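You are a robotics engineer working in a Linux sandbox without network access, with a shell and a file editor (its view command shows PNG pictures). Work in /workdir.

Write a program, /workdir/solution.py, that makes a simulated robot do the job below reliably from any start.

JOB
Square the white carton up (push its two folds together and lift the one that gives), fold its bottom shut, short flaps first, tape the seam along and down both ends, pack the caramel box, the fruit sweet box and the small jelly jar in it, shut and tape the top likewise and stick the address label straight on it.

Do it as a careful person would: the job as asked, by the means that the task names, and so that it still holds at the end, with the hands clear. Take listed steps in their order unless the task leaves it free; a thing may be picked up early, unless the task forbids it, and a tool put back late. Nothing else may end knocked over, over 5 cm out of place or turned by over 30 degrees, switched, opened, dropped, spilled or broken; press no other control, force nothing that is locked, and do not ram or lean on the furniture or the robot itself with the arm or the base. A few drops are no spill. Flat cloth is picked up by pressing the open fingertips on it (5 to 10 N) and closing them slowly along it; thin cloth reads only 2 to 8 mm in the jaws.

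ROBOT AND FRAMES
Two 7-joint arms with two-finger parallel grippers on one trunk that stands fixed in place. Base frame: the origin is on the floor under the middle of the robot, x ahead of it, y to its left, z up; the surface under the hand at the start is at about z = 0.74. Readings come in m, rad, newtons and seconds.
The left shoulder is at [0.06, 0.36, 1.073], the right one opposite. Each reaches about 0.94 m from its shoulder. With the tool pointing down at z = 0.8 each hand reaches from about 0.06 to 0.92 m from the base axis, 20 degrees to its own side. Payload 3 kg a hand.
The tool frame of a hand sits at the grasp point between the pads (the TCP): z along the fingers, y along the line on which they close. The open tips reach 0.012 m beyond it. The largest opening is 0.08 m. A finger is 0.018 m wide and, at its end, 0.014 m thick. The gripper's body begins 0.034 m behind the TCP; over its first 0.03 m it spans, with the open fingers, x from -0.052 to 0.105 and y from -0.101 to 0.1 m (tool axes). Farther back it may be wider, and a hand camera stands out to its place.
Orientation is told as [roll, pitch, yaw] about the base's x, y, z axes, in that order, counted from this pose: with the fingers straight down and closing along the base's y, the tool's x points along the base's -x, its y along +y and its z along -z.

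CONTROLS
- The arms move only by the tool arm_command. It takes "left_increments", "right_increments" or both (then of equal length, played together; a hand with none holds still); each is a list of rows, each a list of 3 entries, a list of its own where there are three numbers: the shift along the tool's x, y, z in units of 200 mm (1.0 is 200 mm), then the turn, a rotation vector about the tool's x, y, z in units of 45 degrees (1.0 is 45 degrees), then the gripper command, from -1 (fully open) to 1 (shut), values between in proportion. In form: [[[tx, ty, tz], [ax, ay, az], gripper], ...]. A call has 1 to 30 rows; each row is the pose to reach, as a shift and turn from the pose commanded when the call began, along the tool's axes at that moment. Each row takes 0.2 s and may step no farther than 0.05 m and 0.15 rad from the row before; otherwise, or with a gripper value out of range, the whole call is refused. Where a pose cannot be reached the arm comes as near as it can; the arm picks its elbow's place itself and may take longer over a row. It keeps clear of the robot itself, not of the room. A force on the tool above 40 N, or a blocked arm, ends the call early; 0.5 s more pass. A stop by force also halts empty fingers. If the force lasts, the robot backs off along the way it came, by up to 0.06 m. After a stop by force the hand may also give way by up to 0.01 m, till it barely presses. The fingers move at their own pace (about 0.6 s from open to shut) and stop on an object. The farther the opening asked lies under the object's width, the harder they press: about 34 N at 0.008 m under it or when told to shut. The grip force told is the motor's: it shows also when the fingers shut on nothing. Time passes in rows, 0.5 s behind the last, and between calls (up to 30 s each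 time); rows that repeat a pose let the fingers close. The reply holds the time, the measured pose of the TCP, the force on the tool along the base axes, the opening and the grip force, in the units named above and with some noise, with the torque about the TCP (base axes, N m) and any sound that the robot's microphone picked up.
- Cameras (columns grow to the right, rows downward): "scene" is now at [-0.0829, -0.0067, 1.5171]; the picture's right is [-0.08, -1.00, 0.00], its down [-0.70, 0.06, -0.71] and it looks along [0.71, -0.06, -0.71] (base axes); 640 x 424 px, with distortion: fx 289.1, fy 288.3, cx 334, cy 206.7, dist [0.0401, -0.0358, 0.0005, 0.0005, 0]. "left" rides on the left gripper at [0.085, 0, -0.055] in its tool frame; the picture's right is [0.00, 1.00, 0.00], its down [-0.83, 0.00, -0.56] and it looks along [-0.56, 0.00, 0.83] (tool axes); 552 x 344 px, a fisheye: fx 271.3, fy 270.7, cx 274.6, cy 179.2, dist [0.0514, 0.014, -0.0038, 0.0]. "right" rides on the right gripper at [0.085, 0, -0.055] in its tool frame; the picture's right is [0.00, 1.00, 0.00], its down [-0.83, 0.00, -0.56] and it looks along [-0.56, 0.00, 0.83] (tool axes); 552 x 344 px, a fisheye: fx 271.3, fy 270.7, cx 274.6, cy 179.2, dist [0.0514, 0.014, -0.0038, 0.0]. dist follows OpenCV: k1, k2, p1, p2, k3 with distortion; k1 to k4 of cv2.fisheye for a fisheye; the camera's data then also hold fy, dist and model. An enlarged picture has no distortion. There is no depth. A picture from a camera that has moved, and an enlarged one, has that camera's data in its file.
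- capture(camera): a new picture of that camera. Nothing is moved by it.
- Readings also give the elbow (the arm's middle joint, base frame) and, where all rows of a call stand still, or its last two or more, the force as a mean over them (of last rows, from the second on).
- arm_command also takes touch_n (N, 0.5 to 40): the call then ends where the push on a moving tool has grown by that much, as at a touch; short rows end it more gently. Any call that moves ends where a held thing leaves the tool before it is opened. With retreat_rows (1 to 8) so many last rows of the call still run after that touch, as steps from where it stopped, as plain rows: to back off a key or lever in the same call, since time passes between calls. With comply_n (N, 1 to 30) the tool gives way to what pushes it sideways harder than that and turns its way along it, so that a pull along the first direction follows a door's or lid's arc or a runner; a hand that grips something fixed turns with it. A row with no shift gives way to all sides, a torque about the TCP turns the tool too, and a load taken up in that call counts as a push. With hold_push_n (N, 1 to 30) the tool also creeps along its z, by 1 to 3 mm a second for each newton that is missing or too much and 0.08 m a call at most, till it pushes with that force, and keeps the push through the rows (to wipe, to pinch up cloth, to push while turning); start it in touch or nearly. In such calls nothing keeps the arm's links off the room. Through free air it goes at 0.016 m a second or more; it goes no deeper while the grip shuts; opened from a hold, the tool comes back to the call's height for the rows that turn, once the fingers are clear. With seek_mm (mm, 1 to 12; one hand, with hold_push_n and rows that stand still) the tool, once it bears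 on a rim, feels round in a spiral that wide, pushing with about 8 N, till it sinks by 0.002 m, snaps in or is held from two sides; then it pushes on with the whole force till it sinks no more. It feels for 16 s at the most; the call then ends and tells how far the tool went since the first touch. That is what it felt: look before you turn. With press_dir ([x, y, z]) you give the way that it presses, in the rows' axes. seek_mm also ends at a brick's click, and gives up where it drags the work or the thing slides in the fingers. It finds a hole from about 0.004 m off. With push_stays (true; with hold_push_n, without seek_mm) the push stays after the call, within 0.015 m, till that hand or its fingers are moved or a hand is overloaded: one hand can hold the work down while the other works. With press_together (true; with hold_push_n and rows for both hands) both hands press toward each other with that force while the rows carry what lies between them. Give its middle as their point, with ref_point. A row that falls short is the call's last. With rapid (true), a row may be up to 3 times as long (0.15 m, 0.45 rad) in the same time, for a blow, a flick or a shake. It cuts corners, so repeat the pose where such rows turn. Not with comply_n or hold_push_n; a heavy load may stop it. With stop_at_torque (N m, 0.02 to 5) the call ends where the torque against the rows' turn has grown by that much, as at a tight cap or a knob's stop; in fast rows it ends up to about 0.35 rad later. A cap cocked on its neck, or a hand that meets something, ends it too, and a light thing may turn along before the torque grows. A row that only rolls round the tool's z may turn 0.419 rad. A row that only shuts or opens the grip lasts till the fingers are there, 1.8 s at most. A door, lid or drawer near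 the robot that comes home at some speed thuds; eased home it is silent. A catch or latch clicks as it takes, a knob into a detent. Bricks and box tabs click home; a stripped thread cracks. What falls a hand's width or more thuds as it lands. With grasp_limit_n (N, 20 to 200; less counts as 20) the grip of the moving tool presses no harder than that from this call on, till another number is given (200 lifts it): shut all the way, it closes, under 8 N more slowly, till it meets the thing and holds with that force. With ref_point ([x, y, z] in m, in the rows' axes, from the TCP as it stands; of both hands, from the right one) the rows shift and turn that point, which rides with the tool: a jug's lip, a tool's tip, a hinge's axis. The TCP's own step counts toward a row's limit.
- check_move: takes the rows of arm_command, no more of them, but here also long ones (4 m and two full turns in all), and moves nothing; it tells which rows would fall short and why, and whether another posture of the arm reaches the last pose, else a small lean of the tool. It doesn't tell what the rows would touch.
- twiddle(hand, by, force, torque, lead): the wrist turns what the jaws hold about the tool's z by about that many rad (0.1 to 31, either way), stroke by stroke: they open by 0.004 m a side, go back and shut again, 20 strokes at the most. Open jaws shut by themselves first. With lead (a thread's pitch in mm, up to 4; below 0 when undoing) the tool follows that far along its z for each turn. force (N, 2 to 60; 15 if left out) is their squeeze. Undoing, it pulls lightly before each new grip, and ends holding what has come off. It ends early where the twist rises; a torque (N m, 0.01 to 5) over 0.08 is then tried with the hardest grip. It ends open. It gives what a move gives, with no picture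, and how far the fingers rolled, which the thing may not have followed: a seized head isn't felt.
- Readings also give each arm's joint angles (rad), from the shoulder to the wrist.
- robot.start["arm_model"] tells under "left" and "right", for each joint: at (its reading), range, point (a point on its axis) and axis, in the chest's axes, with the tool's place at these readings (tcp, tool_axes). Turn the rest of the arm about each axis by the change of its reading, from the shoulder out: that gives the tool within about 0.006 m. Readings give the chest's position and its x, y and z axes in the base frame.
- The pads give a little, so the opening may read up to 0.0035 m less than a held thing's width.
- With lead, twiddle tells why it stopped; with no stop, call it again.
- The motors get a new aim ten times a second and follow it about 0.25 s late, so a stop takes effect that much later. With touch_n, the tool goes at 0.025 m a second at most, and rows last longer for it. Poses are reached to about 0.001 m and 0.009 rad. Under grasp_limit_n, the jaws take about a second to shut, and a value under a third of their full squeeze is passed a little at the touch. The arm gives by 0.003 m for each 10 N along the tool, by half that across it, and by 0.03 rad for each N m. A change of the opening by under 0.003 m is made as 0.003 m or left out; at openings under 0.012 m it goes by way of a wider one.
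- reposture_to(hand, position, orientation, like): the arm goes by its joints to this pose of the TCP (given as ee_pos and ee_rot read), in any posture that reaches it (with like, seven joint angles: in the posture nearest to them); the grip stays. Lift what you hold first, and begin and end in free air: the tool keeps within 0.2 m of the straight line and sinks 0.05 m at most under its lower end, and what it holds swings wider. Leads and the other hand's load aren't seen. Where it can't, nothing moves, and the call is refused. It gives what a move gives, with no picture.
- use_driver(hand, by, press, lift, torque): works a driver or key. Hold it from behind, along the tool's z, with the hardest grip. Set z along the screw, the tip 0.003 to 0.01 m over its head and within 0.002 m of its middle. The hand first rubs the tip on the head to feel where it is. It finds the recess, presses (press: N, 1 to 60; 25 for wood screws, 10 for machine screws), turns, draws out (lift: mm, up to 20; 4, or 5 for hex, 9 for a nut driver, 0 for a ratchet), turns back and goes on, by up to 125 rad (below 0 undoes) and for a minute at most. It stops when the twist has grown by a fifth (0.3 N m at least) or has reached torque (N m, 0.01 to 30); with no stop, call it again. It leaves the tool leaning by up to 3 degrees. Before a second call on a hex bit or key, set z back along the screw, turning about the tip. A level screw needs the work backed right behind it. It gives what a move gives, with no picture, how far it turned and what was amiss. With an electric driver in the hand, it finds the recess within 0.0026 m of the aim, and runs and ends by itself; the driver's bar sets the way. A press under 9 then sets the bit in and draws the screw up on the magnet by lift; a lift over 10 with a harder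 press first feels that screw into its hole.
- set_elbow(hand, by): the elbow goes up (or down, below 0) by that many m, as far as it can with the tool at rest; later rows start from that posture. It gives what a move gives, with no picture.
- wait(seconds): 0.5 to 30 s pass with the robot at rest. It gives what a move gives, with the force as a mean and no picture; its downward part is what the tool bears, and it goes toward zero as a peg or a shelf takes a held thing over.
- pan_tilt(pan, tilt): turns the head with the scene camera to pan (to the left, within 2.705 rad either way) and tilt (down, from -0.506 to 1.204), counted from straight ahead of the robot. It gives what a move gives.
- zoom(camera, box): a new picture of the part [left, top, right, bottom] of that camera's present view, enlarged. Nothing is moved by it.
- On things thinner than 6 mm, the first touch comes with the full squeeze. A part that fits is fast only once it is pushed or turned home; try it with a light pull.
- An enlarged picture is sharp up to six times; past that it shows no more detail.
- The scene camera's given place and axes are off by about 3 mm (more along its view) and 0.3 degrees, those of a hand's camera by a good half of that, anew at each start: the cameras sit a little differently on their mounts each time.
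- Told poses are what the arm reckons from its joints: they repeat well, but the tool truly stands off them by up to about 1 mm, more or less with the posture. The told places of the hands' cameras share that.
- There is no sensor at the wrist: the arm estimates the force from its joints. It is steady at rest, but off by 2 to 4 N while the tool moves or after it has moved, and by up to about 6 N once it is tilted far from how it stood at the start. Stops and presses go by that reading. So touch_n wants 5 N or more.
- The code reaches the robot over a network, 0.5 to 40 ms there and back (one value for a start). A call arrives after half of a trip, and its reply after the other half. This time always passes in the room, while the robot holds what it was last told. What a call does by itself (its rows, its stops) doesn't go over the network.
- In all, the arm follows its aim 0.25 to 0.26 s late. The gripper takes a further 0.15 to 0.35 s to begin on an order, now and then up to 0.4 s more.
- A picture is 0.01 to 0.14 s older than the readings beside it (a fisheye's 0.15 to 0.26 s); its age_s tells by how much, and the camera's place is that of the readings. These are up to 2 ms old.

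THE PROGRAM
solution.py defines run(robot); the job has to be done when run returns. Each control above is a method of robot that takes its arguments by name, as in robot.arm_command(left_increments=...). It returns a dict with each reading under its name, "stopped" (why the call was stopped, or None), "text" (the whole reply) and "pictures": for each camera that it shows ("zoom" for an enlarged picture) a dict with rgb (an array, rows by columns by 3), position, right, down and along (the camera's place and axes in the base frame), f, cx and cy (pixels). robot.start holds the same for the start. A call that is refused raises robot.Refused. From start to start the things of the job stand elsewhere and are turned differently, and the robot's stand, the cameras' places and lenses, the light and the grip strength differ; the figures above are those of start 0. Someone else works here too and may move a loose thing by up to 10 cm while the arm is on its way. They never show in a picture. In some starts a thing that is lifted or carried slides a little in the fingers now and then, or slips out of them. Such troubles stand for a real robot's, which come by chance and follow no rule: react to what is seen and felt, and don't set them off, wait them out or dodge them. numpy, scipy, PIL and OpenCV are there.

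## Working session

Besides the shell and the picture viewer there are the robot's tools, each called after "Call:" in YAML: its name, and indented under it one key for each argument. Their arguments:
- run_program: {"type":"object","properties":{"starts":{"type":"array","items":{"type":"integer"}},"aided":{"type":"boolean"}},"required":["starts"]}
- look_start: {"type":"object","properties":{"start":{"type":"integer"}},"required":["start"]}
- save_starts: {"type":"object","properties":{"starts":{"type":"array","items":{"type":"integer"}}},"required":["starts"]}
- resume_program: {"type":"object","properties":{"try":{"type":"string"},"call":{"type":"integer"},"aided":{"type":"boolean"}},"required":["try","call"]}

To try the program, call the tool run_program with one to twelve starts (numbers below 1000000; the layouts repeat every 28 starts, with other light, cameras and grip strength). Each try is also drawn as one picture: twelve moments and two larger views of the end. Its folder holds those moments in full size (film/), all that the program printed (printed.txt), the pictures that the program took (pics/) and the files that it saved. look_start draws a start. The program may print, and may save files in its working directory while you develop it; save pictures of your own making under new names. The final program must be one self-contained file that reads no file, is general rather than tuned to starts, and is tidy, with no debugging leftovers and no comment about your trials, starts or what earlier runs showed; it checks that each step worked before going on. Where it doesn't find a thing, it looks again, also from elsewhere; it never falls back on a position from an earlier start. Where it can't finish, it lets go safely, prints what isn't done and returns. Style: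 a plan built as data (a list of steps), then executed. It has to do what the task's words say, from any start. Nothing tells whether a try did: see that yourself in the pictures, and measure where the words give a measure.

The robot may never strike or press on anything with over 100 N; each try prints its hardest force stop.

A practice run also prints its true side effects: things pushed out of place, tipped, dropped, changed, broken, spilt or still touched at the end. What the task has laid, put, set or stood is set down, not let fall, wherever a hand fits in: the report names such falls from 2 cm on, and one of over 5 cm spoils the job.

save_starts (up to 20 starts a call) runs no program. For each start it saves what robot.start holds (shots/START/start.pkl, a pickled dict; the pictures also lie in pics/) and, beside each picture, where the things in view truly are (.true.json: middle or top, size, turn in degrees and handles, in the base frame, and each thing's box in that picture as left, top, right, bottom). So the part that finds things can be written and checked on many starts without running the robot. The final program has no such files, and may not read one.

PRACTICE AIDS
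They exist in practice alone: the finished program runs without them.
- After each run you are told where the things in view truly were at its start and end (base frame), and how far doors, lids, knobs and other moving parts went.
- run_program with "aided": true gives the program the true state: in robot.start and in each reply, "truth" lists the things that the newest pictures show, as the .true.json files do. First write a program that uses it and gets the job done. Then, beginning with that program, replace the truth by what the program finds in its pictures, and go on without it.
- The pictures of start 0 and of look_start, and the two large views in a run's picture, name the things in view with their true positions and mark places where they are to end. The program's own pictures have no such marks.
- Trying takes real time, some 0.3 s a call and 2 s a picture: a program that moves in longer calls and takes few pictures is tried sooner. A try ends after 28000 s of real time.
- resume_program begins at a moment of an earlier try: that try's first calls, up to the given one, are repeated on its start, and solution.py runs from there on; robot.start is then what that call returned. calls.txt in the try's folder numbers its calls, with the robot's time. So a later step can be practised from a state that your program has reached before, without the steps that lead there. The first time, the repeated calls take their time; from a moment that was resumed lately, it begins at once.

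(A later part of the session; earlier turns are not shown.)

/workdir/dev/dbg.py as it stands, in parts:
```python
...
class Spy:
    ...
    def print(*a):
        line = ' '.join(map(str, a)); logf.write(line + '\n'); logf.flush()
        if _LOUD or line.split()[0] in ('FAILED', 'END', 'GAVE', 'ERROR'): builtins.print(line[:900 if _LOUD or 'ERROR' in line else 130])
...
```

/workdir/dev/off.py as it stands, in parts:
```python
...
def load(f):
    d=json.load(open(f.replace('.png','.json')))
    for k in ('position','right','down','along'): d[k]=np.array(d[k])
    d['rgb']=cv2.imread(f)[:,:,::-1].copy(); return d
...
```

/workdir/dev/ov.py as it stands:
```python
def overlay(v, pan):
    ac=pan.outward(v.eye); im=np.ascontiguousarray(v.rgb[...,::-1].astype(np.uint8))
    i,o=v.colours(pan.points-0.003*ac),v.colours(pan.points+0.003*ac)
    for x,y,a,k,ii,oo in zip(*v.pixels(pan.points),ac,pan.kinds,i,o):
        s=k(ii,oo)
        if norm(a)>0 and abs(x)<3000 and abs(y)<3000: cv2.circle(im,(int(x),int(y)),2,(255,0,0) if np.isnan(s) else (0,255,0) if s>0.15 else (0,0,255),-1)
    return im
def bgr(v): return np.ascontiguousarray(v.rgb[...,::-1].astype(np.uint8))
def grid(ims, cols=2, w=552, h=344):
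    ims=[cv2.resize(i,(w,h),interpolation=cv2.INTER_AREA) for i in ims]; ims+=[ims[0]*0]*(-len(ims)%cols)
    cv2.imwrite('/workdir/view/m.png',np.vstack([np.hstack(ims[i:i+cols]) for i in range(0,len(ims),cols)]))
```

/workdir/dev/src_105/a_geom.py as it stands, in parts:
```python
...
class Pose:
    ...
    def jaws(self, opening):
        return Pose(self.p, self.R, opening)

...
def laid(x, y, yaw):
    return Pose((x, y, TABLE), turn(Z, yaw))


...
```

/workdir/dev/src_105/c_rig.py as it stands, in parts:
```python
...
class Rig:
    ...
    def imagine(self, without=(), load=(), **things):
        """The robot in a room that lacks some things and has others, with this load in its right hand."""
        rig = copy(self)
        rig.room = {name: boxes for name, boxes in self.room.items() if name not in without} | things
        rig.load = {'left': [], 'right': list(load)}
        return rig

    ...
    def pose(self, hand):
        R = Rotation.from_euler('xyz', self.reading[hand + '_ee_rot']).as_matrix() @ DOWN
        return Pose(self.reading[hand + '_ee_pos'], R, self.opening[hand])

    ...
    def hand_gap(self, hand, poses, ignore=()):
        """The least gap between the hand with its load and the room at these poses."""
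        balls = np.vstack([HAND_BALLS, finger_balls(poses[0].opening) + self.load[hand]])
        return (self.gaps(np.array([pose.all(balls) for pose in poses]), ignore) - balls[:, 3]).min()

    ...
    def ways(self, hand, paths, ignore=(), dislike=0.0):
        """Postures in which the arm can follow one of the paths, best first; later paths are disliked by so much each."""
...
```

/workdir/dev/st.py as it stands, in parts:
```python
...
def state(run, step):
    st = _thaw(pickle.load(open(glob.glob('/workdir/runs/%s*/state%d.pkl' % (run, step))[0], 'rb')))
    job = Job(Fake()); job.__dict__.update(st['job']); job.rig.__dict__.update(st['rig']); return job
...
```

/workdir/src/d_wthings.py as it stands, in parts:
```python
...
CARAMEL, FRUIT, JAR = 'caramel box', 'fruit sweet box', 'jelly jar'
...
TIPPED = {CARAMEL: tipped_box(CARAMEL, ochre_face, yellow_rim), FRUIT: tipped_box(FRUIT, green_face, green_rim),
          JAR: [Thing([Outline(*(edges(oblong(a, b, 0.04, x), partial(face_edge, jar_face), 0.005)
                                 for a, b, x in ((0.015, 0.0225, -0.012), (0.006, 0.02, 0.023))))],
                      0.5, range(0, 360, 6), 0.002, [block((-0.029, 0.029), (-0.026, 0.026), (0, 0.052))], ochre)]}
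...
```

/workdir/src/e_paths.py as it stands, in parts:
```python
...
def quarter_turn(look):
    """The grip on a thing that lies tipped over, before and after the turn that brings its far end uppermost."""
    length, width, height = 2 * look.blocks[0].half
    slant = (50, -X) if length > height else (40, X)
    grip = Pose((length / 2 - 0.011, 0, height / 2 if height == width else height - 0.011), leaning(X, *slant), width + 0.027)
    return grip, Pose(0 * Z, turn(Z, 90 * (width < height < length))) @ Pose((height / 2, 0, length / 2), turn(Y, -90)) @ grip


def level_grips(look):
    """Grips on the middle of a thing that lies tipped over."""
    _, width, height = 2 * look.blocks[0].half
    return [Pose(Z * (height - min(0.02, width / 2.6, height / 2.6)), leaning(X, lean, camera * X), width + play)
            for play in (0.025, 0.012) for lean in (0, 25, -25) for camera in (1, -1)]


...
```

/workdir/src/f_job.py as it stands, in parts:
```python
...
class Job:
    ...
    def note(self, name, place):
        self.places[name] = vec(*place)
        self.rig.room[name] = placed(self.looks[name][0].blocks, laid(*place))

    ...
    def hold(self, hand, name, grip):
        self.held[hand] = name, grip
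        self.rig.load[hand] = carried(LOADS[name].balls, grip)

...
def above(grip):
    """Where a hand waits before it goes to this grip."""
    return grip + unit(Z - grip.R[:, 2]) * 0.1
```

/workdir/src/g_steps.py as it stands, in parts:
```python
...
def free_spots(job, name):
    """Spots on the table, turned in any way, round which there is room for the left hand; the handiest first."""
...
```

```bash
cd /workdir && sed -n 195,280p src/g_steps.py; sed -n 751,776p src/g_steps.py; cat src/h_plan.py
```

```text
def lies_free(job, name, place, margin):
    """Whether one of the goods at this place is so far from the room needed for the work."""
    needed = job.layout.needed
    return (distance(placed(goods_blocks(name), laid(*place)), needed[:, :3]) > needed[:, 3] + margin).all()


def free_spots(job, name):
    """Spots on the table, turned in any way, round which there is room for the left hand; the handiest first."""
    table = laid(*job.places['table'])
    points = np.array([table.at(x, y, 0.01) for x, y in product(steps(-0.28, 0.08, 0.04), steps(-0.4, 0.6, 0.04))])
    gaps = job.rig.gaps(points, ['table', name])
    order = np.argsort(norm(points[:, :2] - (0.55, 0.4)) - 4 * np.minimum(gaps, 0.14))
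    return [vec(*points[i, :2], yaw) for i in order if gaps[i] > 0.08 for yaw in range(0, 360, 45)]


def right_goods(job, name):
    """Turns one of the goods that has fallen over upright again: by quarter turns, or else first to where it can be turned."""
    rig, upright, last = job.rig, THINGS[name], TIPPED[name][0]

    def turnable(place):
        grip = laid(*place) @ quarter_turn(job.looks[name][0])[0]
        return job.looks[name][0] is upright or any(
            way.cost < 1.5 for way in rig.imagine().ways('left', [[above(grip), grip, grip + 0.02 * X]], ['arm', name]))

    if job.tries and 'left' not in job.held:
        job.find_fallen(name)
    for _ in range(8):
        look = job.looks[name][0]
        if look is upright:
            return
        if 'left' not in job.held:
            moves = [(*quarter_turn(look), upright if look is last else last), *((grip, grip, look) for grip in level_grips(look))]
            paths = [[above(at), at, above(at)] for grip, _, _ in moves for at in [laid(*job.places[name]) @ grip]]
            rig.park('right')
            index = rig.approach('left', paths, [name], 2)
            if not job.grasp('left', name, *paths[index], width=2 * look.blocks[0].half[1] - 0.002):
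                job.find_fallen(name)
                continue
            _, grip, job.looks[name][0] = moves[index]
            job.hold('left', name, grip)
        job.put('left', list(islice(filter(turnable, free_spots(job, name)), 24)))
        job.log('turned', job.places[name], job.tiplog(name))
        if job.looks[name][0] is upright:
            job.find_fallen(name)
    raise Failed('the %s cannot be stood upright again' % name)


def shift_goods(job, name, suits):
    """Moves one of the goods to a free spot that suits: if possible one from which it can be packed."""
    rig, table, (length, width, _) = job.rig, laid(*job.places['table']), GOODS[name] / 2

    def remoteness(spot):
        beyond = norm(spot[:2] - (SHOULDER * FLIP['left'])[:2]) - (0.84 if name == JAR else 0.755)
        return (beyond > 0) * (1 + 10 * beyond + abs(spot[2]) / 45) + norm((spot - table.at(0 if name == JAR else -0.4, 0.8, 0))[:2])

    spots = [vec(*table.at(x, y, 0)[:2], heading(table.R[:, 0]) + yaw)
             for x, y, yaw in product(steps(-0.31, 0.1, 0.025), steps(0.1, 0.64, 0.025), (0, 45, -45, 90))]
    spots = list(islice((spot for spot in sorted(spots, key=remoteness) if suits(spot)
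                         and rig.gaps(footprint(spot, (-length, length), (-width, width)), ['table', name]).min() > 0.05), 0, 60, 5))
    job.log('spots', name, len(spots), spots[:1])
    if not spots:
        raise Failed('there is no room to set the %s aside' % name)
    if 'left' not in job.held:
        slants = product((-22, 22, 45), [0]) if name == JAR else product((0, 22, -22, 45), (0, 12, -12))
        grips = [goods_grip(name, pitch, roll, offset, play)
                 for pitch, roll in sorted(slants, key=lambda s: abs(s[0]) + 4 * abs(s[1])) for play in (0.02, 0.01)
                 for offset in ((0,) if name == JAR else (0, 0.025, -0.025))]
        job.take('left', name, grips, 0.02, (0,) if name == JAR else (0, 28, -28))
    job.put('left', [spot + (0, 0, spin) for spot in spots for spin in range(0, 360, LOADS[name].period)])


def packable(rig, name, place):
    """Whether one of the goods can be taken from this place with the grip that it is packed with."""
    grips = [laid(*(place + Z * spin)) @ BERTHS[name].grip for spin in range(0, 360, LOADS[name].period)]
    return bool(rig.ways('left', [[above(grip), grip, grip + 0.01 * X] for grip in grips], ['arm', name], 1))


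def clear_goods(job):
    """Sets aside the goods that lie in the way or could not be packed from where they lie."""
    for name in (JAR, CARAMEL, FRUIT):
        right_goods(job, name)
        later = job.rig.imagine(['flat carton'], carton=Carton(job.layout.bench, UPRIGHT).blocks())
        if not (name in later.room and lies_free(job, name, job.places[name], 0.02) and packable(later, name, job.places[name])):
            shift_goods(job, name, lambda spot: lies_free(job, name, spot, 0.03))


def pack(job, name):
    rig = job.rig
    right_goods(job, name)
    if 'left' not in job.held:
        if not packable(rig, name, job.places[name]):
            shift_goods(job, name, lambda spot: norm((spot - job.carton.place)[:2]) > 0.3)
        job.take('left', name, [BERTHS[name].grip])
    views = job.sight(['right'])
    rig.park('right')
    rig.approach('left', [packing_path(job.carton, name, job.held['left'][1])], ['carton', 'table'])
    job.check_hold('left')
    job.note_carton(place=job.confirm(views + [rig.view('left')]))
    path = packing_path(job.carton, name, job.held['left'][1])
    rig.move('left', *path[:-1], step=0.005, touch_n=8)
    high = job.lower('left', path[-1], 0.002)
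    job.log('lowered', high)
    if high > 0.005 + 0.004 * job.tries:
        rig.move('left', *path[-3::-1], step=0.008)
        raise Failed('the %s catches on something in the carton' % name)
    job.let_go('left', GOODS[name][1] + 0.012)
    now = rig.pose('left')
    rig.move('left', now - now.R[:, 2] * 0.01 + Z * 0.01, step=0.003)
    rig.move('left', now + Z * 0.04, now + Z * 0.24, step=0.01)
    job.log('out', rig.view('left') and '', job.goodslog())


# ---------------------------------------------------------------- the plan
# Each step: what it is, how it is done, and how many steps to go back if it fails.

Step = namedtuple('Step', 'what action back arguments', defaults=(0, ()))
PLAN = [
    Step('look the table over', survey),
    Step('choose where to work', plan_places, 1),
    Step('set the goods aside', clear_goods),
    Step('set the tape gun aside', park_gun),
    Step('slide the flat carton between the hands', slide_carton),
    Step('open the carton', open_carton, 1),
    Step('square the carton', square_carton, 2),
    Step('stand the carton bottom up', stand_carton_up, 1),
    Step('fold the short bottom flaps', fold_short_flaps),
    Step('fold the long bottom flaps', fold_long_flaps, 1),
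    Step('take the tape gun', take_gun),
    Step('tape the bottom', tape_seam, 1),
    Step('put the tape gun down', put_gun),
    Step('check the bottom tape', check_tape, 3),
    Step('turn the carton upright', flip_carton),
    Step('check that it stands upright', check_upright, 1),
    Step('pack the caramel box', pack, 0, [CARAMEL]),
    Step('pack the fruit sweet box', pack, 0, [FRUIT]),
    Step('pack the jelly jar', pack, 0, [JAR]),
    Step('fold the short top flaps', fold_short_flaps),
    Step('fold the long top flaps', fold_long_flaps, 1),
    Step('take the tape gun again', take_gun),
    Step('tape the top', tape_seam, 1),
    Step('put the tape gun down again', put_gun),
    Step('check the top tape', check_tape, 3),
    Step('take the label', take_label),
    Step('stick the label on', stick_label),
    Step('press the label down', press_label),
    Step('check the label', check_label, 3),
    Step('slide the parcel aside', shift_parcel),
    Step('fetch the tape gun', fetch_gun, 1),
    Step('slide the tape gun back', return_gun),
    Step('take the hands away', stand_clear),
]
TRIES = 4


def run(robot):
    job, at, failures = Job(robot), 0, [0] * len(PLAN)
    while at < len(PLAN):
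        step, job.tries = PLAN[at], max(failures[at:])
        try:
            step.action(job, *step.arguments)
            at += 1
        except (Failed, robot.Refused) as why:
            print('Could not %s: %s.' % (step.what, why))
            failures[at] += 1
            job.back_off()
            if failures[at] == TRIES:
                job.give_up()
                print('Not done: %s.' % '; '.join(step.what for step in PLAN[at:]))
                return
            at -= step.back
```

```bash
cd /workdir && grep -n "FAILED\|GAVE\|ERROR\|SOUND\|SLIP" runs/107_start130/log.txt | cut -c1-200; tail -30 runs/107_start130/log.txt | cut -c1-200; cat /tmp/x2.py
```

```text
21:  SOUND #32 thud
23:FAILED 2 #32 the left arm was stopped on its way ['shift_goods', 'put', 'approach']
25:  !SLIP #33 caramel box [  7. -26. 115.] [-92. -80. 282.] -152.0 0
26:  !SLIP #34 caramel box [-92. -80. 282.] [-250.  -84.  376.] -152.0 0
27:  !SLIP #35 caramel box [-250.  -84.  376.] [-403.  -19.  393.] -152.0 0
55:  !SLIP #150 small jelly jar [13. -0. 14.] [12.  7. 14.] -8.0 90
68:  !SLIP #208 caramel box [20.  1. 33.] [19. -0. 31.] 8.0 90
77:FAILED caramel box Unreachable('the left arm finds no way there') ['right_goods', 'put', 'approach']
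  find fruit sweet box [  0.896   0.425 117.344] 0.98 1.00 ERR -0,0/-0.7
#118 spots fruit sweet box 12 [array([ 0.6625, 0.5643, -4.3187])] F [ 0. 1. -2.] [0. 1. 0.] th=2.0 c=[0.727 0.05 0.747] yaw=-96.0 tilt=0.3
  find fruit sweet box [  0.896   0.426 117.2  ] 0.95 0.91 ERR -0,1/-0.8
#127 grasp 0.0497 F [-0. 1. -1.] [0. 1. 0.] th=2.0 c=[0.727 0.05 0.747] yaw=-96.0 tilt=0.3
  find jelly jar [ 0.839  0.65  -0.001] 1.00 1.00 ERR 0,1/0.0
#142 grasp 0.0515 F [-2. 2. -0.] [ 0. 1. -0.]
  !SLIP #150 small jelly jar [13. -0. 14.] [12.  7. 14.] -8.0 90
#151 tipped jelly jar 0 [ 0.7615 0.4146 82.0685] {'centre': [0.755, 0.414, 0.766], 'yaw': -8.0, 'tilt': 90} F [-0. -1. -4.] [ 0. -0. -1.] th=2.0 c=[0.727 0.05 0.747] yaw=-96.0 tilt=0.3
  find jelly jar [0.734 0.404 0.   ] 0.87 0.71 ERR -21,-10/0.0
  find jelly jar [ 0.754  0.416 82.066] 0.88 0.90 ERR -1,2/0.0
  find jelly jar [ 0.755  0.415 79.931] 0.90 0.94 ERR -0,1/0.0
LOOK jelly jar 0 [True]
#171 grasp 0.0515 F [ 1. -0. -2.] [-1. 0. -1.] th=2.0 c=[0.727 0.05 0.747] yaw=-96.0 tilt=0.3
#180 turned [ 0.6817 0.4206 45. ] {'centre': [0.683, 0.422, 0.769], 'yaw': -82.0, 'tilt': 0} F [-1. 2. -2.] [-0. 0. 1.] th=2.0 c=[0.727 0.05 0.747] yaw=-96.1 tilt=0.1
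  find jelly jar [ 0.684  0.422 -0.   ] 0.93 1.00 ERR 1,-0/0.0
  find jelly jar [ 0.682  0.422 -0.   ] 1.00 1.00 ERR -1,0/0.0
  find jelly jar [ 0.682  0.423 -0.   ] 1.00 1.00 ERR -1,1/0.0
  find caramel box [ 0.67   0.662 -4.069] 0.92 1.00 ERR -1,1/-0.1
#201 grasp 0.0513 F [-1. -1. 0.] [1. 0. 1.]
  !SLIP #208 caramel box [20.  1. 33.] [19. -0. 31.] 8.0 90
#209 tipped caramel box 0 [ 0.8382 0.3687 204.1746] {'centre': [0.838, 0.369, 0.787], 'yaw': 8.0, 'tilt': 90} F [-0. 1. -2.] [ 1. 0. -0.] th=2.0 c=[0.727 0.05 0.747] yaw=-96.0 tilt=0.0
#218 grasp 0.0335 F [ 0. -0. -2.] [0. 0. 0.] th=2.0 c=[0.727 0.05 0.747] yaw=-96.0 tilt=0.0
#227 tipped caramel box 1 [ 0.921 0.4025 193.3613] {'centre': [0.922, 0.402, 0.766], 'yaw': -167.0, 'tilt': 90} F [-1. 2. -2.] [-0. 0. 0.] th=2.0 c=[0.727 0.05 0.747] yaw=-96.0 tilt=0.0
  find caramel box [ 0.945  0.422 14.955] 0.56 0.58 ERR 23,20/2.0
  find caramel box [ 0.923  0.403 13.283] 1.00 1.00 ERR 1,1/0.3
  find caramel box [ 0.922  0.403 13.102] 1.00 1.00 ERR 0,1/0.1
LOOK caramel box 1 [False, True, False]
#249 grasp 0.0335 F [-1. 2. -2.] [0. 2. 0.] th=2.0 c=[0.727 0.05 0.747] yaw=-96.0 tilt=0.3
FAILED caramel box Unreachable('the left arm finds no way there') ['right_goods', 'put', 'approach']
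END #263 real 603
def tip(job, name, target, g):
    """dev: bring an upright thing into tipped look number target at a random spot"""
    rig = job.rig; T = TIPPED[name]
    seq = [T[0]] + ([T[target]] if target else [])
    for k, look in enumerate(seq):
        after, before = quarter_turn(look)
        if k == 0:
            try: job.take('left', name, [before])
            except Unreachable:
                job.take('left', name, [goods_grip(name, p, 0, 0, pl) for p in (0, 22, -22, 45) for pl in (0.02, 0.01)], 0.02)
                job.put('left', list(islice((s for s in free_spots(job, name) if rig.imagine().ways('left', [[above(laid(*s) @ before), laid(*s) @ before]], [name])), 8)))
                job.take('left', name, [before])
        else:
            paths = [[above(at), at, above(at)] for s in (0, 180) for at in [laid(*(job.places[name] + Z * s)) @ before]]
            i = rig.approach('left', paths, [name])
            assert job.grasp('left', name, *paths[i], width=2 * look.blocks[0].half[1] - 0.002)
        job.looks[name] = [look]; job.hold('left', name, after)
        spots = free_spots(job, name)[:8 * 12]; spots = [spots[i] + Z * g.uniform(-22, 22) for i in g.permutation(len(spots))]
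        if k + 1 < len(seq):
            nxt = quarter_turn(seq[k + 1])[1]
            spots = list(islice((s for s in spots if rig.imagine().ways('left', [[above(laid(*s) @ nxt), laid(*s) @ nxt]], [name])), 8))
        job.put('left', spots[:20], 0.5)
        job.log('tipped', name, k, job.places[name], job.tiplog(name))
def extra(job):
    g = np.random.default_rng(int(1e4 * job.places['table'][0])); job.tries = 0
    for name in (JAR, (CARAMEL, FRUIT)[g.integers(2)]):
        target = 0 if name == JAR else int(g.choice([0, 1, 1, 1]))
        try:
            tip(job, name, target, g)
            job.find_fallen(name); print('LOOK', name, target, [l is job.looks[name][0] for l in TIPPED[name]])
            right_goods(job, name)
        except (Failed, AssertionError) as e:
            print('FAILED', name, repr(e), [f.name for f in _tb.extract_tb(e.__traceback__)][1:5]); job.back_off()
            with suppress(Failed): right_goods(job, name)
            job.give_up()
```

```bash
cd /workdir && cat src/c_rig.py; cat /tmp/t4.py; cat dev/st.py
```

```text
# ---------------------------------------------------------------- moving the robot

Way = namedtuple('Way', 'cost index track poses opening')
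Pair = namedtuple('Pair', 'cost left right')


def other(hand):
    return HANDS[hand == 'left']


def crowding(gaps):
    """How awkward it is for the arms to work with these gaps between them."""
    return np.interp(gaps.min(), (0.002, 0.014, 0.04), (3, 1, 0), left=np.inf)


def rest(hand):
    return Pose((0.3, -SIDE[hand] * 0.52, 1.15), DOWN)


class Rig:
    """The robot, with what is known of the room round it."""

    def __init__(self, robot):
        self.robot = robot
        self.reading = robot.wait(seconds=0.5)
        self.opening = {h: self.width(h) for h in HANDS}
        self.load = {h: [] for h in HANDS}
        self.views = {}
        self.room = {'table': [Box((1.0, 0, TABLE), np.eye(3), (0.62, 1.5, 0.1))],
                     'stand': [Box((-0.15, 0, 1.0), np.eye(3), (0.15, 0.13, 0.62)),
                               Box((0, 0, TABLE - 0.1), np.eye(3), (0.18, 0.6, 0.1))]}
        self.random = np.random.default_rng(0)
        self.seeds = np.clip(self.random.normal(Q_EASY, 1.0, (70, 7)), Q_LOW, Q_HIGH)

    def imagine(self, without=(), load=(), **things):
        """The robot in a room that lacks some things and has others, with this load in its right hand."""
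        rig = copy(self)
        rig.room = {name: boxes for name, boxes in self.room.items() if name not in without} | things
        rig.load = {'left': [], 'right': list(load)}
        return rig

    def joints(self, hand):
        return np.array(self.reading[hand + '_joint angles'])

    def pose(self, hand):
        R = Rotation.from_euler('xyz', self.reading[hand + '_ee_rot']).as_matrix() @ DOWN
        return Pose(self.reading[hand + '_ee_pos'], R, self.opening[hand])

    def width(self, hand):
        return self.reading[hand + '_grip_width']

    def play(self, paths, aimed=None, **options):
        """Runs the rows of one hand or both; tells whether they were stopped early.

        A hand that bears on something keeps its push, unless the pose at which it was last aimed is given.
        """
        count = max(map(len, paths.values()))
        for first in range(0, count, 30):
            rows, ends = {}, {}
            for hand, path in paths.items():
                now = aimed or self.pose(hand)
                part = [path[min(i, len(path) - 1)] for i in range(first, min(count, first + 30))]
                rows[hand + '_increments'] = [
                    [(now.R.T @ (to.p - now.p) / 0.2).tolist(),
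                     (Rotation.from_matrix(now.R.T @ to.R).as_rotvec(degrees=True) / 45).tolist(),
                     float(np.clip(1 - to.opening / 0.04, -1, 1))] for to in part]
                self.opening[hand], ends[hand] = part[-1].opening, part[-1].p
            aimed = aimed and part[-1]
            self.reading = self.robot.arm_command(**rows, **options)
            if self.reading['stopped']:
                return True
            if 'out of reach' in self.reading['text'] and (aimed or max(norm(self.pose(hand).p - ends[hand]) for hand in ends) > 0.012):
                raise Failed('an arm cannot follow its path')
        return False

    def move(self, hand, *poses, step=0.02, **options):
        return self.play({hand: between([self.pose(hand), *poses], step)}, **options)

    def move_both(self, goals, step=0.02, **options):
        return self.play({h: between([self.pose(h), goals[h]], step) for h in goals}, **options)

    def progress(self, hand, path):
        """To which pose of the path the hand has got."""
        return np.argmin([norm(pose.p - self.pose(hand).p) for pose in path])

    def retrace(self, paths, count):
        """Takes the hands back along their paths, by so many poses at most."""
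        self.play({hand: between([self.pose(hand), *path[self.progress(hand, path[1:])::-1][:count - 1]]) for hand, path in paths.items()})

    def jaws(self, hand, opening, **options):
        if opening != self.opening[hand]:
            self.play({hand: [self.pose(hand).jaws(opening)]}, **options)

    def fitted(self, hand, path, way):
        """The path, shifted along this way so that it begins level with the hand."""
        return [pose + way * ((self.pose(hand).p - path[0].p) @ way) for pose in path]

    def press(self, hand, path, way, force, **options):
        """Follows the path from where the hand is while pushing this way with this force."""
        for first in range(0, len(path) - 1, 29):
            self.play({hand: self.fitted(hand, path[first:first + 30], way)},
                      hold_push_n=force, press_dir=(way @ self.pose(hand).R).tolist(), **options)

    def balls(self, hand, Q, opening=None):
        fingers = finger_balls(self.opening[hand] if opening is None else opening)
        return body(hand, Q, fingers + self.load[hand])

    def gaps(self, points, ignore=()):
        """How far each point is from the nearest thing in the room."""
        return distance([box for name in self.room if name not in ignore for box in self.room[name]], points)

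    def hand_gap(self, hand, poses, ignore=()):
        """The least gap between the hand with its load and the room at these poses."""
        balls = np.vstack([HAND_BALLS, finger_balls(poses[0].opening) + self.load[hand]])
        return (self.gaps(np.array([pose.all(balls) for pose in poses]), ignore) - balls[:, 3]).min()

    def margins(self, hand, Q, ignore=(), opening=None):
        """For each row of joint angles, the gaps of each part of this arm to the room, and of the arm to its foot and to the other arm."""
        middles, radii = self.balls(hand, Q, opening)
        gaps = [self.gaps(middles[:, FOOT:], ignore) - radii[FOOT:],
                apart(middles[:, WRIST:], radii[WRIST:], middles[:, :FOOT + 1], radii[:FOOT + 1]) - 0.02]
        if 'arm' not in ignore:
            gaps.append(apart(middles, radii, *self.balls(other(hand), self.joints(other(hand))[None])) - 0.01)
        return np.column_stack(gaps)

    def clearance(self, hand, Q, ignore=(), opening=None):
        return self.margins(hand, Q, ignore, opening).min(1)

    def ways(self, hand, paths, ignore=(), dislike=0.0):
        """Postures in which the arm can follow one of the paths, best first; later paths are disliked by so much each."""
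        found = []
        for index, path in enumerate(paths):
            if dislike and found and found[0].cost < dislike * index + 0.1:
                break
            poses = path[:1] + between(path, 0.04, 0.15)
            if self.hand_gap(hand, poses, ignore) < 0:
                continue
            tight = np.interp(self.hand_gap(hand, poses, [*ignore, 'table']), (0, 0.01, 0.02), (3, 0.6, 0))
            Q = stances(hand, path[0], np.vstack([self.joints(hand), self.seeds]))
            if not len(Q):
                continue
            tracks, miss = follow(hand, poses, Q)
            for track in tracks[miss < 1e-3]:
                middles, radii = body(hand, track[:4] if 'pushed' in ignore else track)
                arm = self.gaps(middles[:, FOOT:FLANGE]) - radii[FOOT:FLANGE]
                links = arm[:, :WRIST - FOOT].min()
                if links > 0.012 and arm.min() > 0 and self.clearance(hand, track, ignore, path[0].opening).min() > 0:
                    moves = norm(np.diff(track, axis=0))
                    cost = (0.1 * norm(track - Q_EASY).mean() + 0.05 * (moves.sum() + norm(track[0] - self.joints(hand)))
                            + np.maximum(0, moves - 0.4).sum() + 3 * max(0, 0.3 - slack(track).min())
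                            + 10 * max(0, 0.07 - links, 0.03 - arm.min()) + tight + dislike * index
                            + 0.4 * (norm(Q[miss > 1e-3] - track[0]) < 0.3).any())
                    found.append(Way(cost, index, track, poses, path[0].opening))
            found.sort(key=lambda way: way.cost)
        return found

    def pairs(self, paths, ignore=()):
        """Ways for the left and the right arm that keep clear of each other, best first."""
        sides = []
        for hand in HANDS:
            ways = self.ways(hand, paths[hand], ['arm', *ignore])
            ways = [way for index in range(len(paths[hand])) for way in [w for w in ways if w.index == index][:16:2]]
            sides.append([(way, *self.balls(hand, way.track[np.linspace(0, len(way.track) - 1, 20).astype(int)], way.opening))
                          for way in ways])
        found = [Pair(left.cost + right.cost + crowding(apart(*a, *b)), left, right) for (left, *a), (right, *b) in product(*sides)
                 if left.index == right.index or 'alike' not in paths]
        return sorted((pair for pair in found if pair.cost < np.inf), key=lambda pair: pair.cost)

    def route(self, hand, goal):
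        """Joint angles by way of which the arm gets to the goal through free air."""
        start = self.joints(hand)
        ends = self.margins(hand, np.array([start, goal]))
        ends = np.minimum(ends, ends.min(1, keepdims=True).clip(0)) - 0.002

        def free(a, b):
            Q = np.linspace(a, b, int(np.abs(b - a).max() / 0.04) + 2)
            need = np.minimum(ends[0] + 0.04 * norm(Q - start)[:, None], ends[1] + 0.04 * norm(Q - goal)[:, None])
            return (self.margins(hand, Q) > np.minimum(0.03, need)).all()

        if free(start, goal):
            return [goal]
        trees = [[[start]], [[goal]]]
        for i in range(600):
            via = start + np.clip(self.random.uniform(-0.4, 1.4), 0, 1) * (goal - start)
            via = solve(hand, tool_pose(hand, via) + self.random.normal(0.12 * Z, 0.05), via[None])[0][0]
            via = np.clip(self.random.normal(via, min(0.8, i / 250)), Q_LOW + 0.05, Q_HIGH - 0.05)
            if self.clearance(hand, via[None])[0] < 0.03:
                continue
            joined = []
            for tree in trees:
                nearest = sorted(tree[1:], key=lambda branch: norm(branch[-1] - via))[:2]
                branch = next((b for b in tree[:1] + nearest if free(b[-1], via)), None)
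                if branch:
                    tree.append(branch + [via])
                    joined.append(branch)
            if len(joined) == 2:
                return joined[0][1:] + [via] + joined[1][::-1]
        return None

    def swing(self, hand, goal, stride=0.7):
        start = self.joints(hand)
        for q in np.linspace(start, goal, int(np.abs(goal - start)[:6].max() / stride) + 2)[1:]:
            to = tool_pose(hand, q)
            try:
                self.reading = self.robot.reposture_to(
                    hand=hand, position=to.p.tolist(), like=q.tolist(),
                    orientation=Rotation.from_matrix(to.R @ DOWN).as_euler('xyz').tolist())
            except self.robot.Refused:
                if stride < 0.3:
                    raise
                self.swing(hand, q, 0.2)
            if self.reading['stopped']:
                raise Failed('the %s arm was stopped on its way' % hand)

    def travel(self, hand, way):
        """Takes the arm to the beginning of a way; tells whether it got there, in a posture from which it can go on."""
        route = self.route(hand, way.track[0])
        try:
            for q in route or []:
                self.swing(hand, q)
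        except self.robot.Refused:
            return False
        return bool(route) and follow(hand, way.poses, self.joints(hand)[None])[1][0] < 0.002

    def approach(self, hand, paths, ignore=(), dislike=0.0):
        """Takes the hand to the beginning of the path that suits the arm best, and tells which one that is."""
        for way in self.ways(hand, paths, ignore, dislike)[:12:2]:
            if self.travel(hand, way):
                self.jaws(hand, way.opening)
                return way.index
        raise Unreachable('the %s arm finds no way there' % hand)

    def approach_either(self, paths, ignore=(), dislike=0.0):
        """As approach, with the empty hand that suits best; gives that hand and its path."""
        rated = [(way.cost, hand) for hand in HANDS if not self.load[hand] for way in self.ways(hand, paths, ['arm', *ignore], dislike)[:1]]
        if not rated:
            raise Unreachable('neither arm finds a way there')
        hand = min(rated)[1]
        self.park(other(hand))
        return hand, self.approach(hand, paths, ignore, dislike)

    def approach_both(self, paths, ignore=()):
        """Takes each hand to the beginning of one of its paths, and gives these paths."""
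        for pair in self.pairs(paths, ignore)[:20:5]:
            ways = pair._asdict()
            order = sorted(HANDS, key=lambda h: -self.clearance(h, ways[h].track[:1], ignore)[0])
            if self.clearance(order[0], ways[order[0]].track[:1], ignore)[0] < 0:
                self.park(order[1])
            if all(self.travel(hand, ways[hand]) for hand in order):
                chosen = {hand: paths[hand][ways[hand].index] for hand in HANDS}
                self.move_both({hand: chosen[hand][0] for hand in HANDS})
                return chosen
        raise Unreachable('the arms find no way there together')

    def park(self, *hands):
        for hand in hands:
            goal = rest(hand).jaws(self.opening[hand])
            if norm(self.pose(hand).p - goal.p) > 0.02:
                self.approach(hand, [[goal], [goal + Z * 0.1 + Y * SIDE[hand] * 0.1]], dislike=2)

    def view(self, camera, around=None):
        """A new picture; an enlarged one if points are given that it should show."""
        (a, a_size), (b, b_size) = (self.balls(hand, self.joints(hand)[None]) for hand in HANDS)
        parts = np.vstack([a[0], b[0]]), np.hstack([a_size, b_size])
        if around is None:
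            self.views[camera] = View(self.robot.capture(camera=camera)['pictures'][camera], *parts)
            return self.views[camera]
        height, width, _ = self.views[camera].rgb.shape
        x, y = self.views[camera].pixels(np.array(around))
        box = np.clip([x.min(), y.min(), x.max(), y.max()], 0, [width, height] * 2).astype(int)
        return View(self.robot.zoom(camera=camera, box=box.tolist())['pictures']['zoom'], *parts)


exec(open('/workdir/dev/dry.py').read().split("if __name__")[0])
exec(open('/tmp/x2.py').read())
Job.tiplog=lambda *a:''
_g=Job.grasp
def grasp(job,hand,name,*a,**k):
    old=LOADS[name]; LOADS[name]=old._replace(**k)
    try: return _g(job,hand,name,*a,**k)
    finally: LOADS[name]=old
Job.grasp=grasp
Job.find_fallen=lambda j,n:None
for s in map(int,sys.argv[1:]):
    job=dry(s,0); job.log=lambda *a: a[0] in('tipped','turned') and print(*a); t=time.time(); extra(job)
    for n in GOODS: print(n); right_goods(job,n)
    print(job.rig.robot.out,job.rig.robot.n,time.time()-t)
exec(open('/workdir/dev/fake.py').read())
exec(open('/workdir/dev/dbg.py').read())
Job.log = lambda *a: None
def state(run, step):
    st = _thaw(pickle.load(open(glob.glob('/workdir/runs/%s*/state%d.pkl' % (run, step))[0], 'rb')))
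    job = Job(Fake()); job.__dict__.update(st['job']); job.rig.__dict__.update(st['rig']); return job
def pics(run):
    out = pickle.load(open(glob.glob('/workdir/runs/%s*/pics.pkl' % run)[0], 'rb'))
    for p in out:
        d = dict(p['pic']); d['rgb'] = cv2.imdecode(d['rgb'], 1)[..., ::-1]; p['view'] = View(d, *robot_balls(*p['q'], p['op']))
    return out
L = pickle.load(open('/workdir/dev/layouts.pkl', 'rb'))
def mkjob(s):
    job = Job(Fake())
    for n, p in L[s].items(): job.note({'gun': 'tape gun'}.get(n, n), p)
    job.gun_home = job.places['tape gun']; return job
exec(open('/workdir/dev/ov.py').read())
def by_layout(step):
    d = {}
    for f in sorted(glob.glob('/workdir/runs/*/state%d.pkl' % step)):
        r = f.split('/')[-2]
        if r >= '078': d[int(r.split('start')[1]) % 28] = r
    return dict(sorted(d.items()))
```

```bash
cd /workdir && export OMP_NUM_THREADS=1 && cat > /tmp/a1.py <<'E'
exec(open('/workdir/dev/st.py').read())
import time
job=state('107_start130',3); rig=job.rig; name=CARAMEL
job.note(JAR,(0.682,0.423,0)); look=TIPPED[name][1]; job.looks[name]=[look]; job.note(name,(0.922,0.403,13.1))
print({n:p.round(2) for n,p in job.places.items()})
before,after=quarter_turn(look); last=TIPPED[name][0]
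del rig.room[name]; job.looks[name][0]=last; job.hold('left',name,after)
sp=free_spots(job,name); print(len(sp))
t=time.time()
def reaches(grip):
    return min([w.cost for w in rig.imagine().ways('left',[[above(grip),grip,grip+0.02*X]],['arm',name])],default=9)
for s in sp[:200]:
    a=reaches(laid(*s)@quarter_turn(last)[0])
    if a<1.5:
        g=laid(*s)@after.jaws(0)
        w=rig.ways('left',[[above(g),g+Z*0.012]])
        print(s.round(2),'%.2f'%a,'put',[round(x.cost,2) for x in w[:1]], 'gap %.3f'%rig.hand_gap('left',[g+Z*.012]))
print(time.time()-t)
E
python3 /tmp/a1.py 2>&1 | tail -70
```

```text
{'table': array([ 0.93,  0.  , -4.32]), 'leaflet': array([ 0.95,  0.05, -2.6 ]), 'flat carton': array([  0.74,   0.14, -96.01]), 'tape gun': array([  0.73,  -0.26, -10.73]), 'label': array([ 0.58, -0.41, -1.63]), 'fruit sweet box': array([ 0.66,  0.56, -4.32]), 'caramel box': array([ 0.92,  0.4 , 13.1 ]), 'jelly jar': array([0.68, 0.42, 0.  ])}
464
[  0.85   0.49 135.  ] 0.32 put [] gap 0.005
[  0.85   0.49 180.  ] 0.25 put [] gap 0.005
[  0.85   0.49 225.  ] 0.32 put [np.float64(0.31)] gap 0.005
[  0.84   0.45 135.  ] 0.31 put [] gap 0.005
[  0.84   0.45 180.  ] 0.77 put [] gap 0.005
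[  0.84   0.45 225.  ] 0.33 put [np.float64(0.3)] gap 0.005
[  0.84   0.41 135.  ] 0.31 put [] gap 0.005
[  0.84   0.41 180.  ] 1.18 put [] gap 0.005
[  0.84   0.41 225.  ] 0.34 put [np.float64(0.3)] gap 0.005
[  0.88   0.41 135.  ] 0.31 put [] gap 0.005
[  0.88   0.41 180.  ] 0.24 put [] gap 0.005
[  0.88   0.41 225.  ] 0.34 put [np.float64(0.3)] gap 0.005
[  0.88   0.45 135.  ] 0.32 put [] gap 0.005
[  0.88   0.45 180.  ] 0.25 put [] gap 0.005
[  0.88   0.45 225.  ] 0.34 put [np.float64(0.3)] gap 0.005
[  0.85   0.53 135.  ] 0.33 put [] gap 0.005
[  0.85   0.53 180.  ] 0.25 put [] gap 0.005
[  0.85   0.53 225.  ] 0.31 put [np.float64(0.31)] gap 0.005
[  0.89   0.49 135.  ] 0.33 put [] gap 0.005
[  0.89   0.49 180.  ] 0.25 put [] gap 0.005
[  0.89   0.49 225.  ] 0.33 put [np.float64(0.31)] gap 0.005
[  0.89   0.53 180.  ] 0.26 put [] gap 0.005
[  0.89   0.53 225.  ] 0.33 put [np.float64(0.32)] gap 0.005
[  0.85   0.57 135.  ] 0.34 put [] gap 0.005
[  0.85   0.57 180.  ] 0.26 put [] gap 0.005
[  0.85   0.57 225.  ] 0.31 put [np.float64(0.32)] gap 0.005
[  0.84   0.37 135.  ] 0.30 put [] gap 0.005
[  0.84   0.37 180.  ] 0.35 put [np.float64(0.6)] gap 0.005
[  0.84   0.37 225.  ] 0.35 put [np.float64(0.29)] gap 0.005
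[  0.92   0.4  180.  ] 0.26 put [] gap 0.005
[  0.92   0.4  225.  ] 0.65 put [np.float64(0.31)] gap 0.005
[  0.86   0.61 135.  ] 1.05 put [] gap 0.005
[  0.86   0.61 180.  ] 0.27 put [] gap 0.005
[  0.86   0.61 225.  ] 0.30 put [np.float64(0.34)] gap 0.005
[  0.92   0.44 180.  ] 0.27 put [] gap 0.005
[  0.92   0.44 225.  ] 0.94 put [np.float64(0.32)] gap 0.005
[  0.89   0.57 180.  ] 0.27 put [] gap 0.005
[  0.89   0.57 225.  ] 0.33 put [np.float64(0.43)] gap 0.005
[  0.93   0.48 180.  ] 0.28 put [] gap 0.005
[  0.93   0.52 180.  ] 0.52 put [] gap 0.005
[  0.9   0.6 180. ] 0.29 put [] gap 0.005
[  0.9   0.6 225. ] 0.33 put [] gap 0.005
[  0.88   0.37 135.  ] 0.30 put [] gap 0.005
[  0.88   0.37 180.  ] 0.24 put [] gap 0.005
[  0.88   0.37 225.  ] 0.35 put [np.float64(0.29)] gap 0.005
[  0.81   0.49 135.  ] 0.32 put [] gap 0.005
[  0.81   0.49 180.  ] 0.25 put [] gap 0.005
[  0.81   0.49 270.  ] 0.40 put [np.float64(0.24)] gap 0.005
[ 0.8   0.45 90.  ] 0.73 put [] gap 0.005
[  0.8    0.45 135.  ] 0.32 put [] gap 0.005
[  0.8    0.45 225.  ] 0.80 put [np.float64(0.31)] gap 0.005
[  0.8    0.45 270.  ] 0.40 put [np.float64(1.76)] gap 0.005
[ 0.8   0.37 90.  ] 0.36 put [] gap 0.005
[  0.8    0.37 180.  ] 1.22 put [np.float64(0.35)] gap 0.005
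[  0.8    0.37 225.  ] 0.35 put [np.float64(1.48)] gap 0.005
[  0.8    0.37 270.  ] 0.42 put [np.float64(0.47)] gap 0.005
7.942099571228027
```

```bash
cd /workdir && export OMP_NUM_THREADS=1 && sed -n '245,266p' runs/107_start130/calls.txt | cut -c1-160; cat > /tmp/a2.py <<'E'
exec(open('/workdir/dev/st.py').read())
import time
job=state('107_start130',3); rig=job.rig; name=CARAMEL
tr=pickle.load(open('/workdir/runs/107_start130/trace.pkl','rb'))
for k in (249,250,251,252): print(k,np.round(tr[k]['left_ee_pos'],3),np.round(tr[k]['left_joint angles'],2),tr[k]['left_grip_width'])
rig.reading=tr[250]; rig.opening['left']=0
job.note(JAR,(0.682,0.423,0)); look=TIPPED[name][1]; job.looks[name]=[look]; job.note(name,(0.922,0.403,13.1))
last=TIPPED[name][0]
del rig.room[name]
moves = [(*quarter_turn(look), last), *((grip, grip, look) for grip in level_grips(look))]
P=rig.pose('left')
for i,(g,a,l) in enumerate(moves):
    at=above(laid(*job.places[name])@g); print(i,(at.p-P.p).round(3),np.degrees(Rotation.from_matrix(at.R.T@P.R).magnitude()).round())
E
python3 /tmp/a2.py 2>&1 | tail -70
```

```text
245 449.9 s arm_command
246 452.7 s arm_command
247 454.6 s arm_command
248 458.4 s arm_command
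249 460.5 s arm_command
250 463.2 s arm_command
251 468.2 s reposture_to
252 470.8 s reposture_to
253 472.6 s reposture_to
254 478.3 s reposture_to
255 480.1 s reposture_to
256 482.0 s reposture_to
257 486.3 s arm_command
258 489.2 s arm_command
259 490.4 s arm_command
260 492.9 s arm_command
261 495.5 s reposture_to
262 498.1 s reposture_to
263 499.8 s reposture_to
249 [0.923 0.402 0.779] [-0.02  1.36 -0.04  0.75 -0.09  0.6  -2.88] 0.0335
250 [0.901 0.399 0.876] [ 0.    1.01 -0.06  1.16 -0.07  0.56 -2.88] 0.0335
251 [0.76  0.511 1.08 ] [-0.1   0.37 -0.11  1.64 -0.12  0.85 -2.05] 0.0335
252 [0.526 0.556 1.178] [-0.15 -0.27 -0.2   2.13 -0.16  1.14 -1.21] 0.0335
0 [ 0.098  0.022 -0.004] 180.0
1 [0.021 0.004 0.003] 25.0
2 [0.021 0.004 0.003] 180.0
3 [0.042 0.009 0.001] 50.0
4 [0.042 0.009 0.001] 180.0
5 [ 0.    -0.001  0.001] 0.0
6 [ 0.    -0.001  0.001] 180.0
7 [0.021 0.004 0.003] 25.0
8 [0.021 0.004 0.003] 180.0
9 [0.042 0.009 0.001] 50.0
10 [0.042 0.009 0.001] 180.0
11 [ 0.    -0.001  0.001] 0.0
12 [ 0.    -0.001  0.001] 180.0
```

```bash
cd /workdir && export OMP_NUM_THREADS=1 && cat >> /tmp/a2.py <<'E'
job.hold('left',name,moves[5][1])
sp=free_spots(job,name); print(len(sp))
def reaches(grip):
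    return min([w.cost for w in rig.imagine().ways('left',[[above(grip),grip,grip+0.02*X]],['arm',name])],default=9)
n=0
for s in sp:
    a=reaches(laid(*s)@quarter_turn(look)[0])
    if a<1.5:
        g=laid(*s)@moves[5][1].jaws(0); n+=1
        w=rig.ways('left',[[above(g),g+Z*0.012]])
        print('S',n,s.round(2),'%.2f'%a,'put',[float(round(x.cost,2)) for x in w[:1]], 'gap %.3f'%rig.hand_gap('left',[g+Z*.012]))
E
python3 /tmp/a2.py 2>&1 | grep '^S\|Error' | head -50
```

```text
S 1 [  0.85   0.49 135.  ] 0.45 put [] gap 0.005
S 2 [  0.85   0.49 180.  ] 0.51 put [] gap 0.005
S 3 [  0.85   0.49 225.  ] 0.57 put [] gap 0.005
S 4 [  0.88   0.41 135.  ] 0.46 put [] gap 0.005
S 5 [  0.88   0.41 180.  ] 0.49 put [] gap 0.005
S 6 [  0.88   0.41 225.  ] 0.32 put [] gap 0.005
S 7 [  0.88   0.45 135.  ] 0.47 put [] gap 0.005
S 8 [  0.88   0.45 180.  ] 0.51 put [] gap 0.005
S 9 [  0.88   0.45 225.  ] 0.32 put [] gap 0.005
S 10 [  0.85   0.53 135.  ] 0.46 put [] gap 0.005
S 11 [  0.85   0.53 180.  ] 0.61 put [] gap 0.005
S 12 [  0.85   0.53 225.  ] 0.34 put [] gap 0.005
S 13 [  0.89   0.49 135.  ] 0.47 put [] gap 0.005
S 14 [  0.89   0.49 180.  ] 0.55 put [] gap 0.005
S 15 [  0.89   0.49 225.  ] 0.36 put [] gap 0.005
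S 16 [  0.89   0.53 135.  ] 0.55 put [] gap 0.005
S 17 [  0.89   0.53 180.  ] 0.54 put [] gap 0.005
S 18 [  0.89   0.53 225.  ] 0.41 put [] gap 0.005
S 19 [  0.85   0.57 135.  ] 0.47 put [] gap 0.005
S 20 [  0.85   0.57 180.  ] 0.67 put [] gap 0.005
S 21 [  0.85   0.57 225.  ] 0.35 put [] gap 0.005
S 22 [  0.84   0.37 135.  ] 0.97 put [] gap 0.005
S 23 [  0.84   0.37 180.  ] 0.78 put [] gap 0.005
S 24 [  0.84   0.37 225.  ] 0.75 put [] gap 0.005
S 25 [  0.92   0.4  135.  ] 0.49 put [] gap 0.005
S 26 [  0.92   0.4  180.  ] 0.71 put [] gap 0.005
S 27 [  0.92   0.4  225.  ] 0.85 put [] gap 0.005
S 28 [  0.86   0.61 135.  ] 0.71 put [] gap 0.005
S 29 [  0.86   0.61 180.  ] 0.51 put [] gap 0.005
S 30 [  0.86   0.61 225.  ] 0.35 put [] gap 0.005
S 31 [  0.92   0.44 135.  ] 1.21 put [] gap 0.005
S 32 [  0.92   0.44 180.  ] 0.67 put [] gap 0.005
S 33 [  0.92   0.44 225.  ] 0.32 put [] gap 0.005
S 34 [  0.89   0.57 180.  ] 0.54 put [] gap 0.005
S 35 [  0.89   0.57 225.  ] 0.44 put [] gap 0.005
S 36 [  0.93   0.48 180.  ] 0.71 put [] gap 0.005
S 37 [  0.93   0.48 225.  ] 0.52 put [] gap 0.005
S 38 [  0.93   0.52 180.  ] 0.73 put [] gap 0.005
S 39 [  0.93   0.52 225.  ] 0.64 put [] gap 0.005
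S 40 [  0.9   0.6 180. ] 0.51 put [] gap 0.005
S 41 [  0.9   0.6 225. ] 0.40 put [] gap 0.005
S 42 [  0.88   0.37 135.  ] 0.46 put [] gap 0.005
S 43 [  0.88   0.37 180.  ] 0.48 put [] gap 0.005
S 44 [  0.88   0.37 225.  ] 0.31 put [] gap 0.005
S 45 [  0.96   0.44 180.  ] 1.13 put [] gap 0.005
S 46 [  0.93   0.56 180.  ] 0.86 put [] gap 0.005
S 47 [  0.96   0.4  180.  ] 0.78 put [] gap 0.005
S 48 [  0.8    0.45 270.  ] 0.76 put [0.41] gap 0.005
S 49 [  0.8    0.37 270.  ] 0.30 put [0.45] gap 0.005
S 50 [  0.94   0.6  180.  ] 1.13 put [] gap 0.005
```

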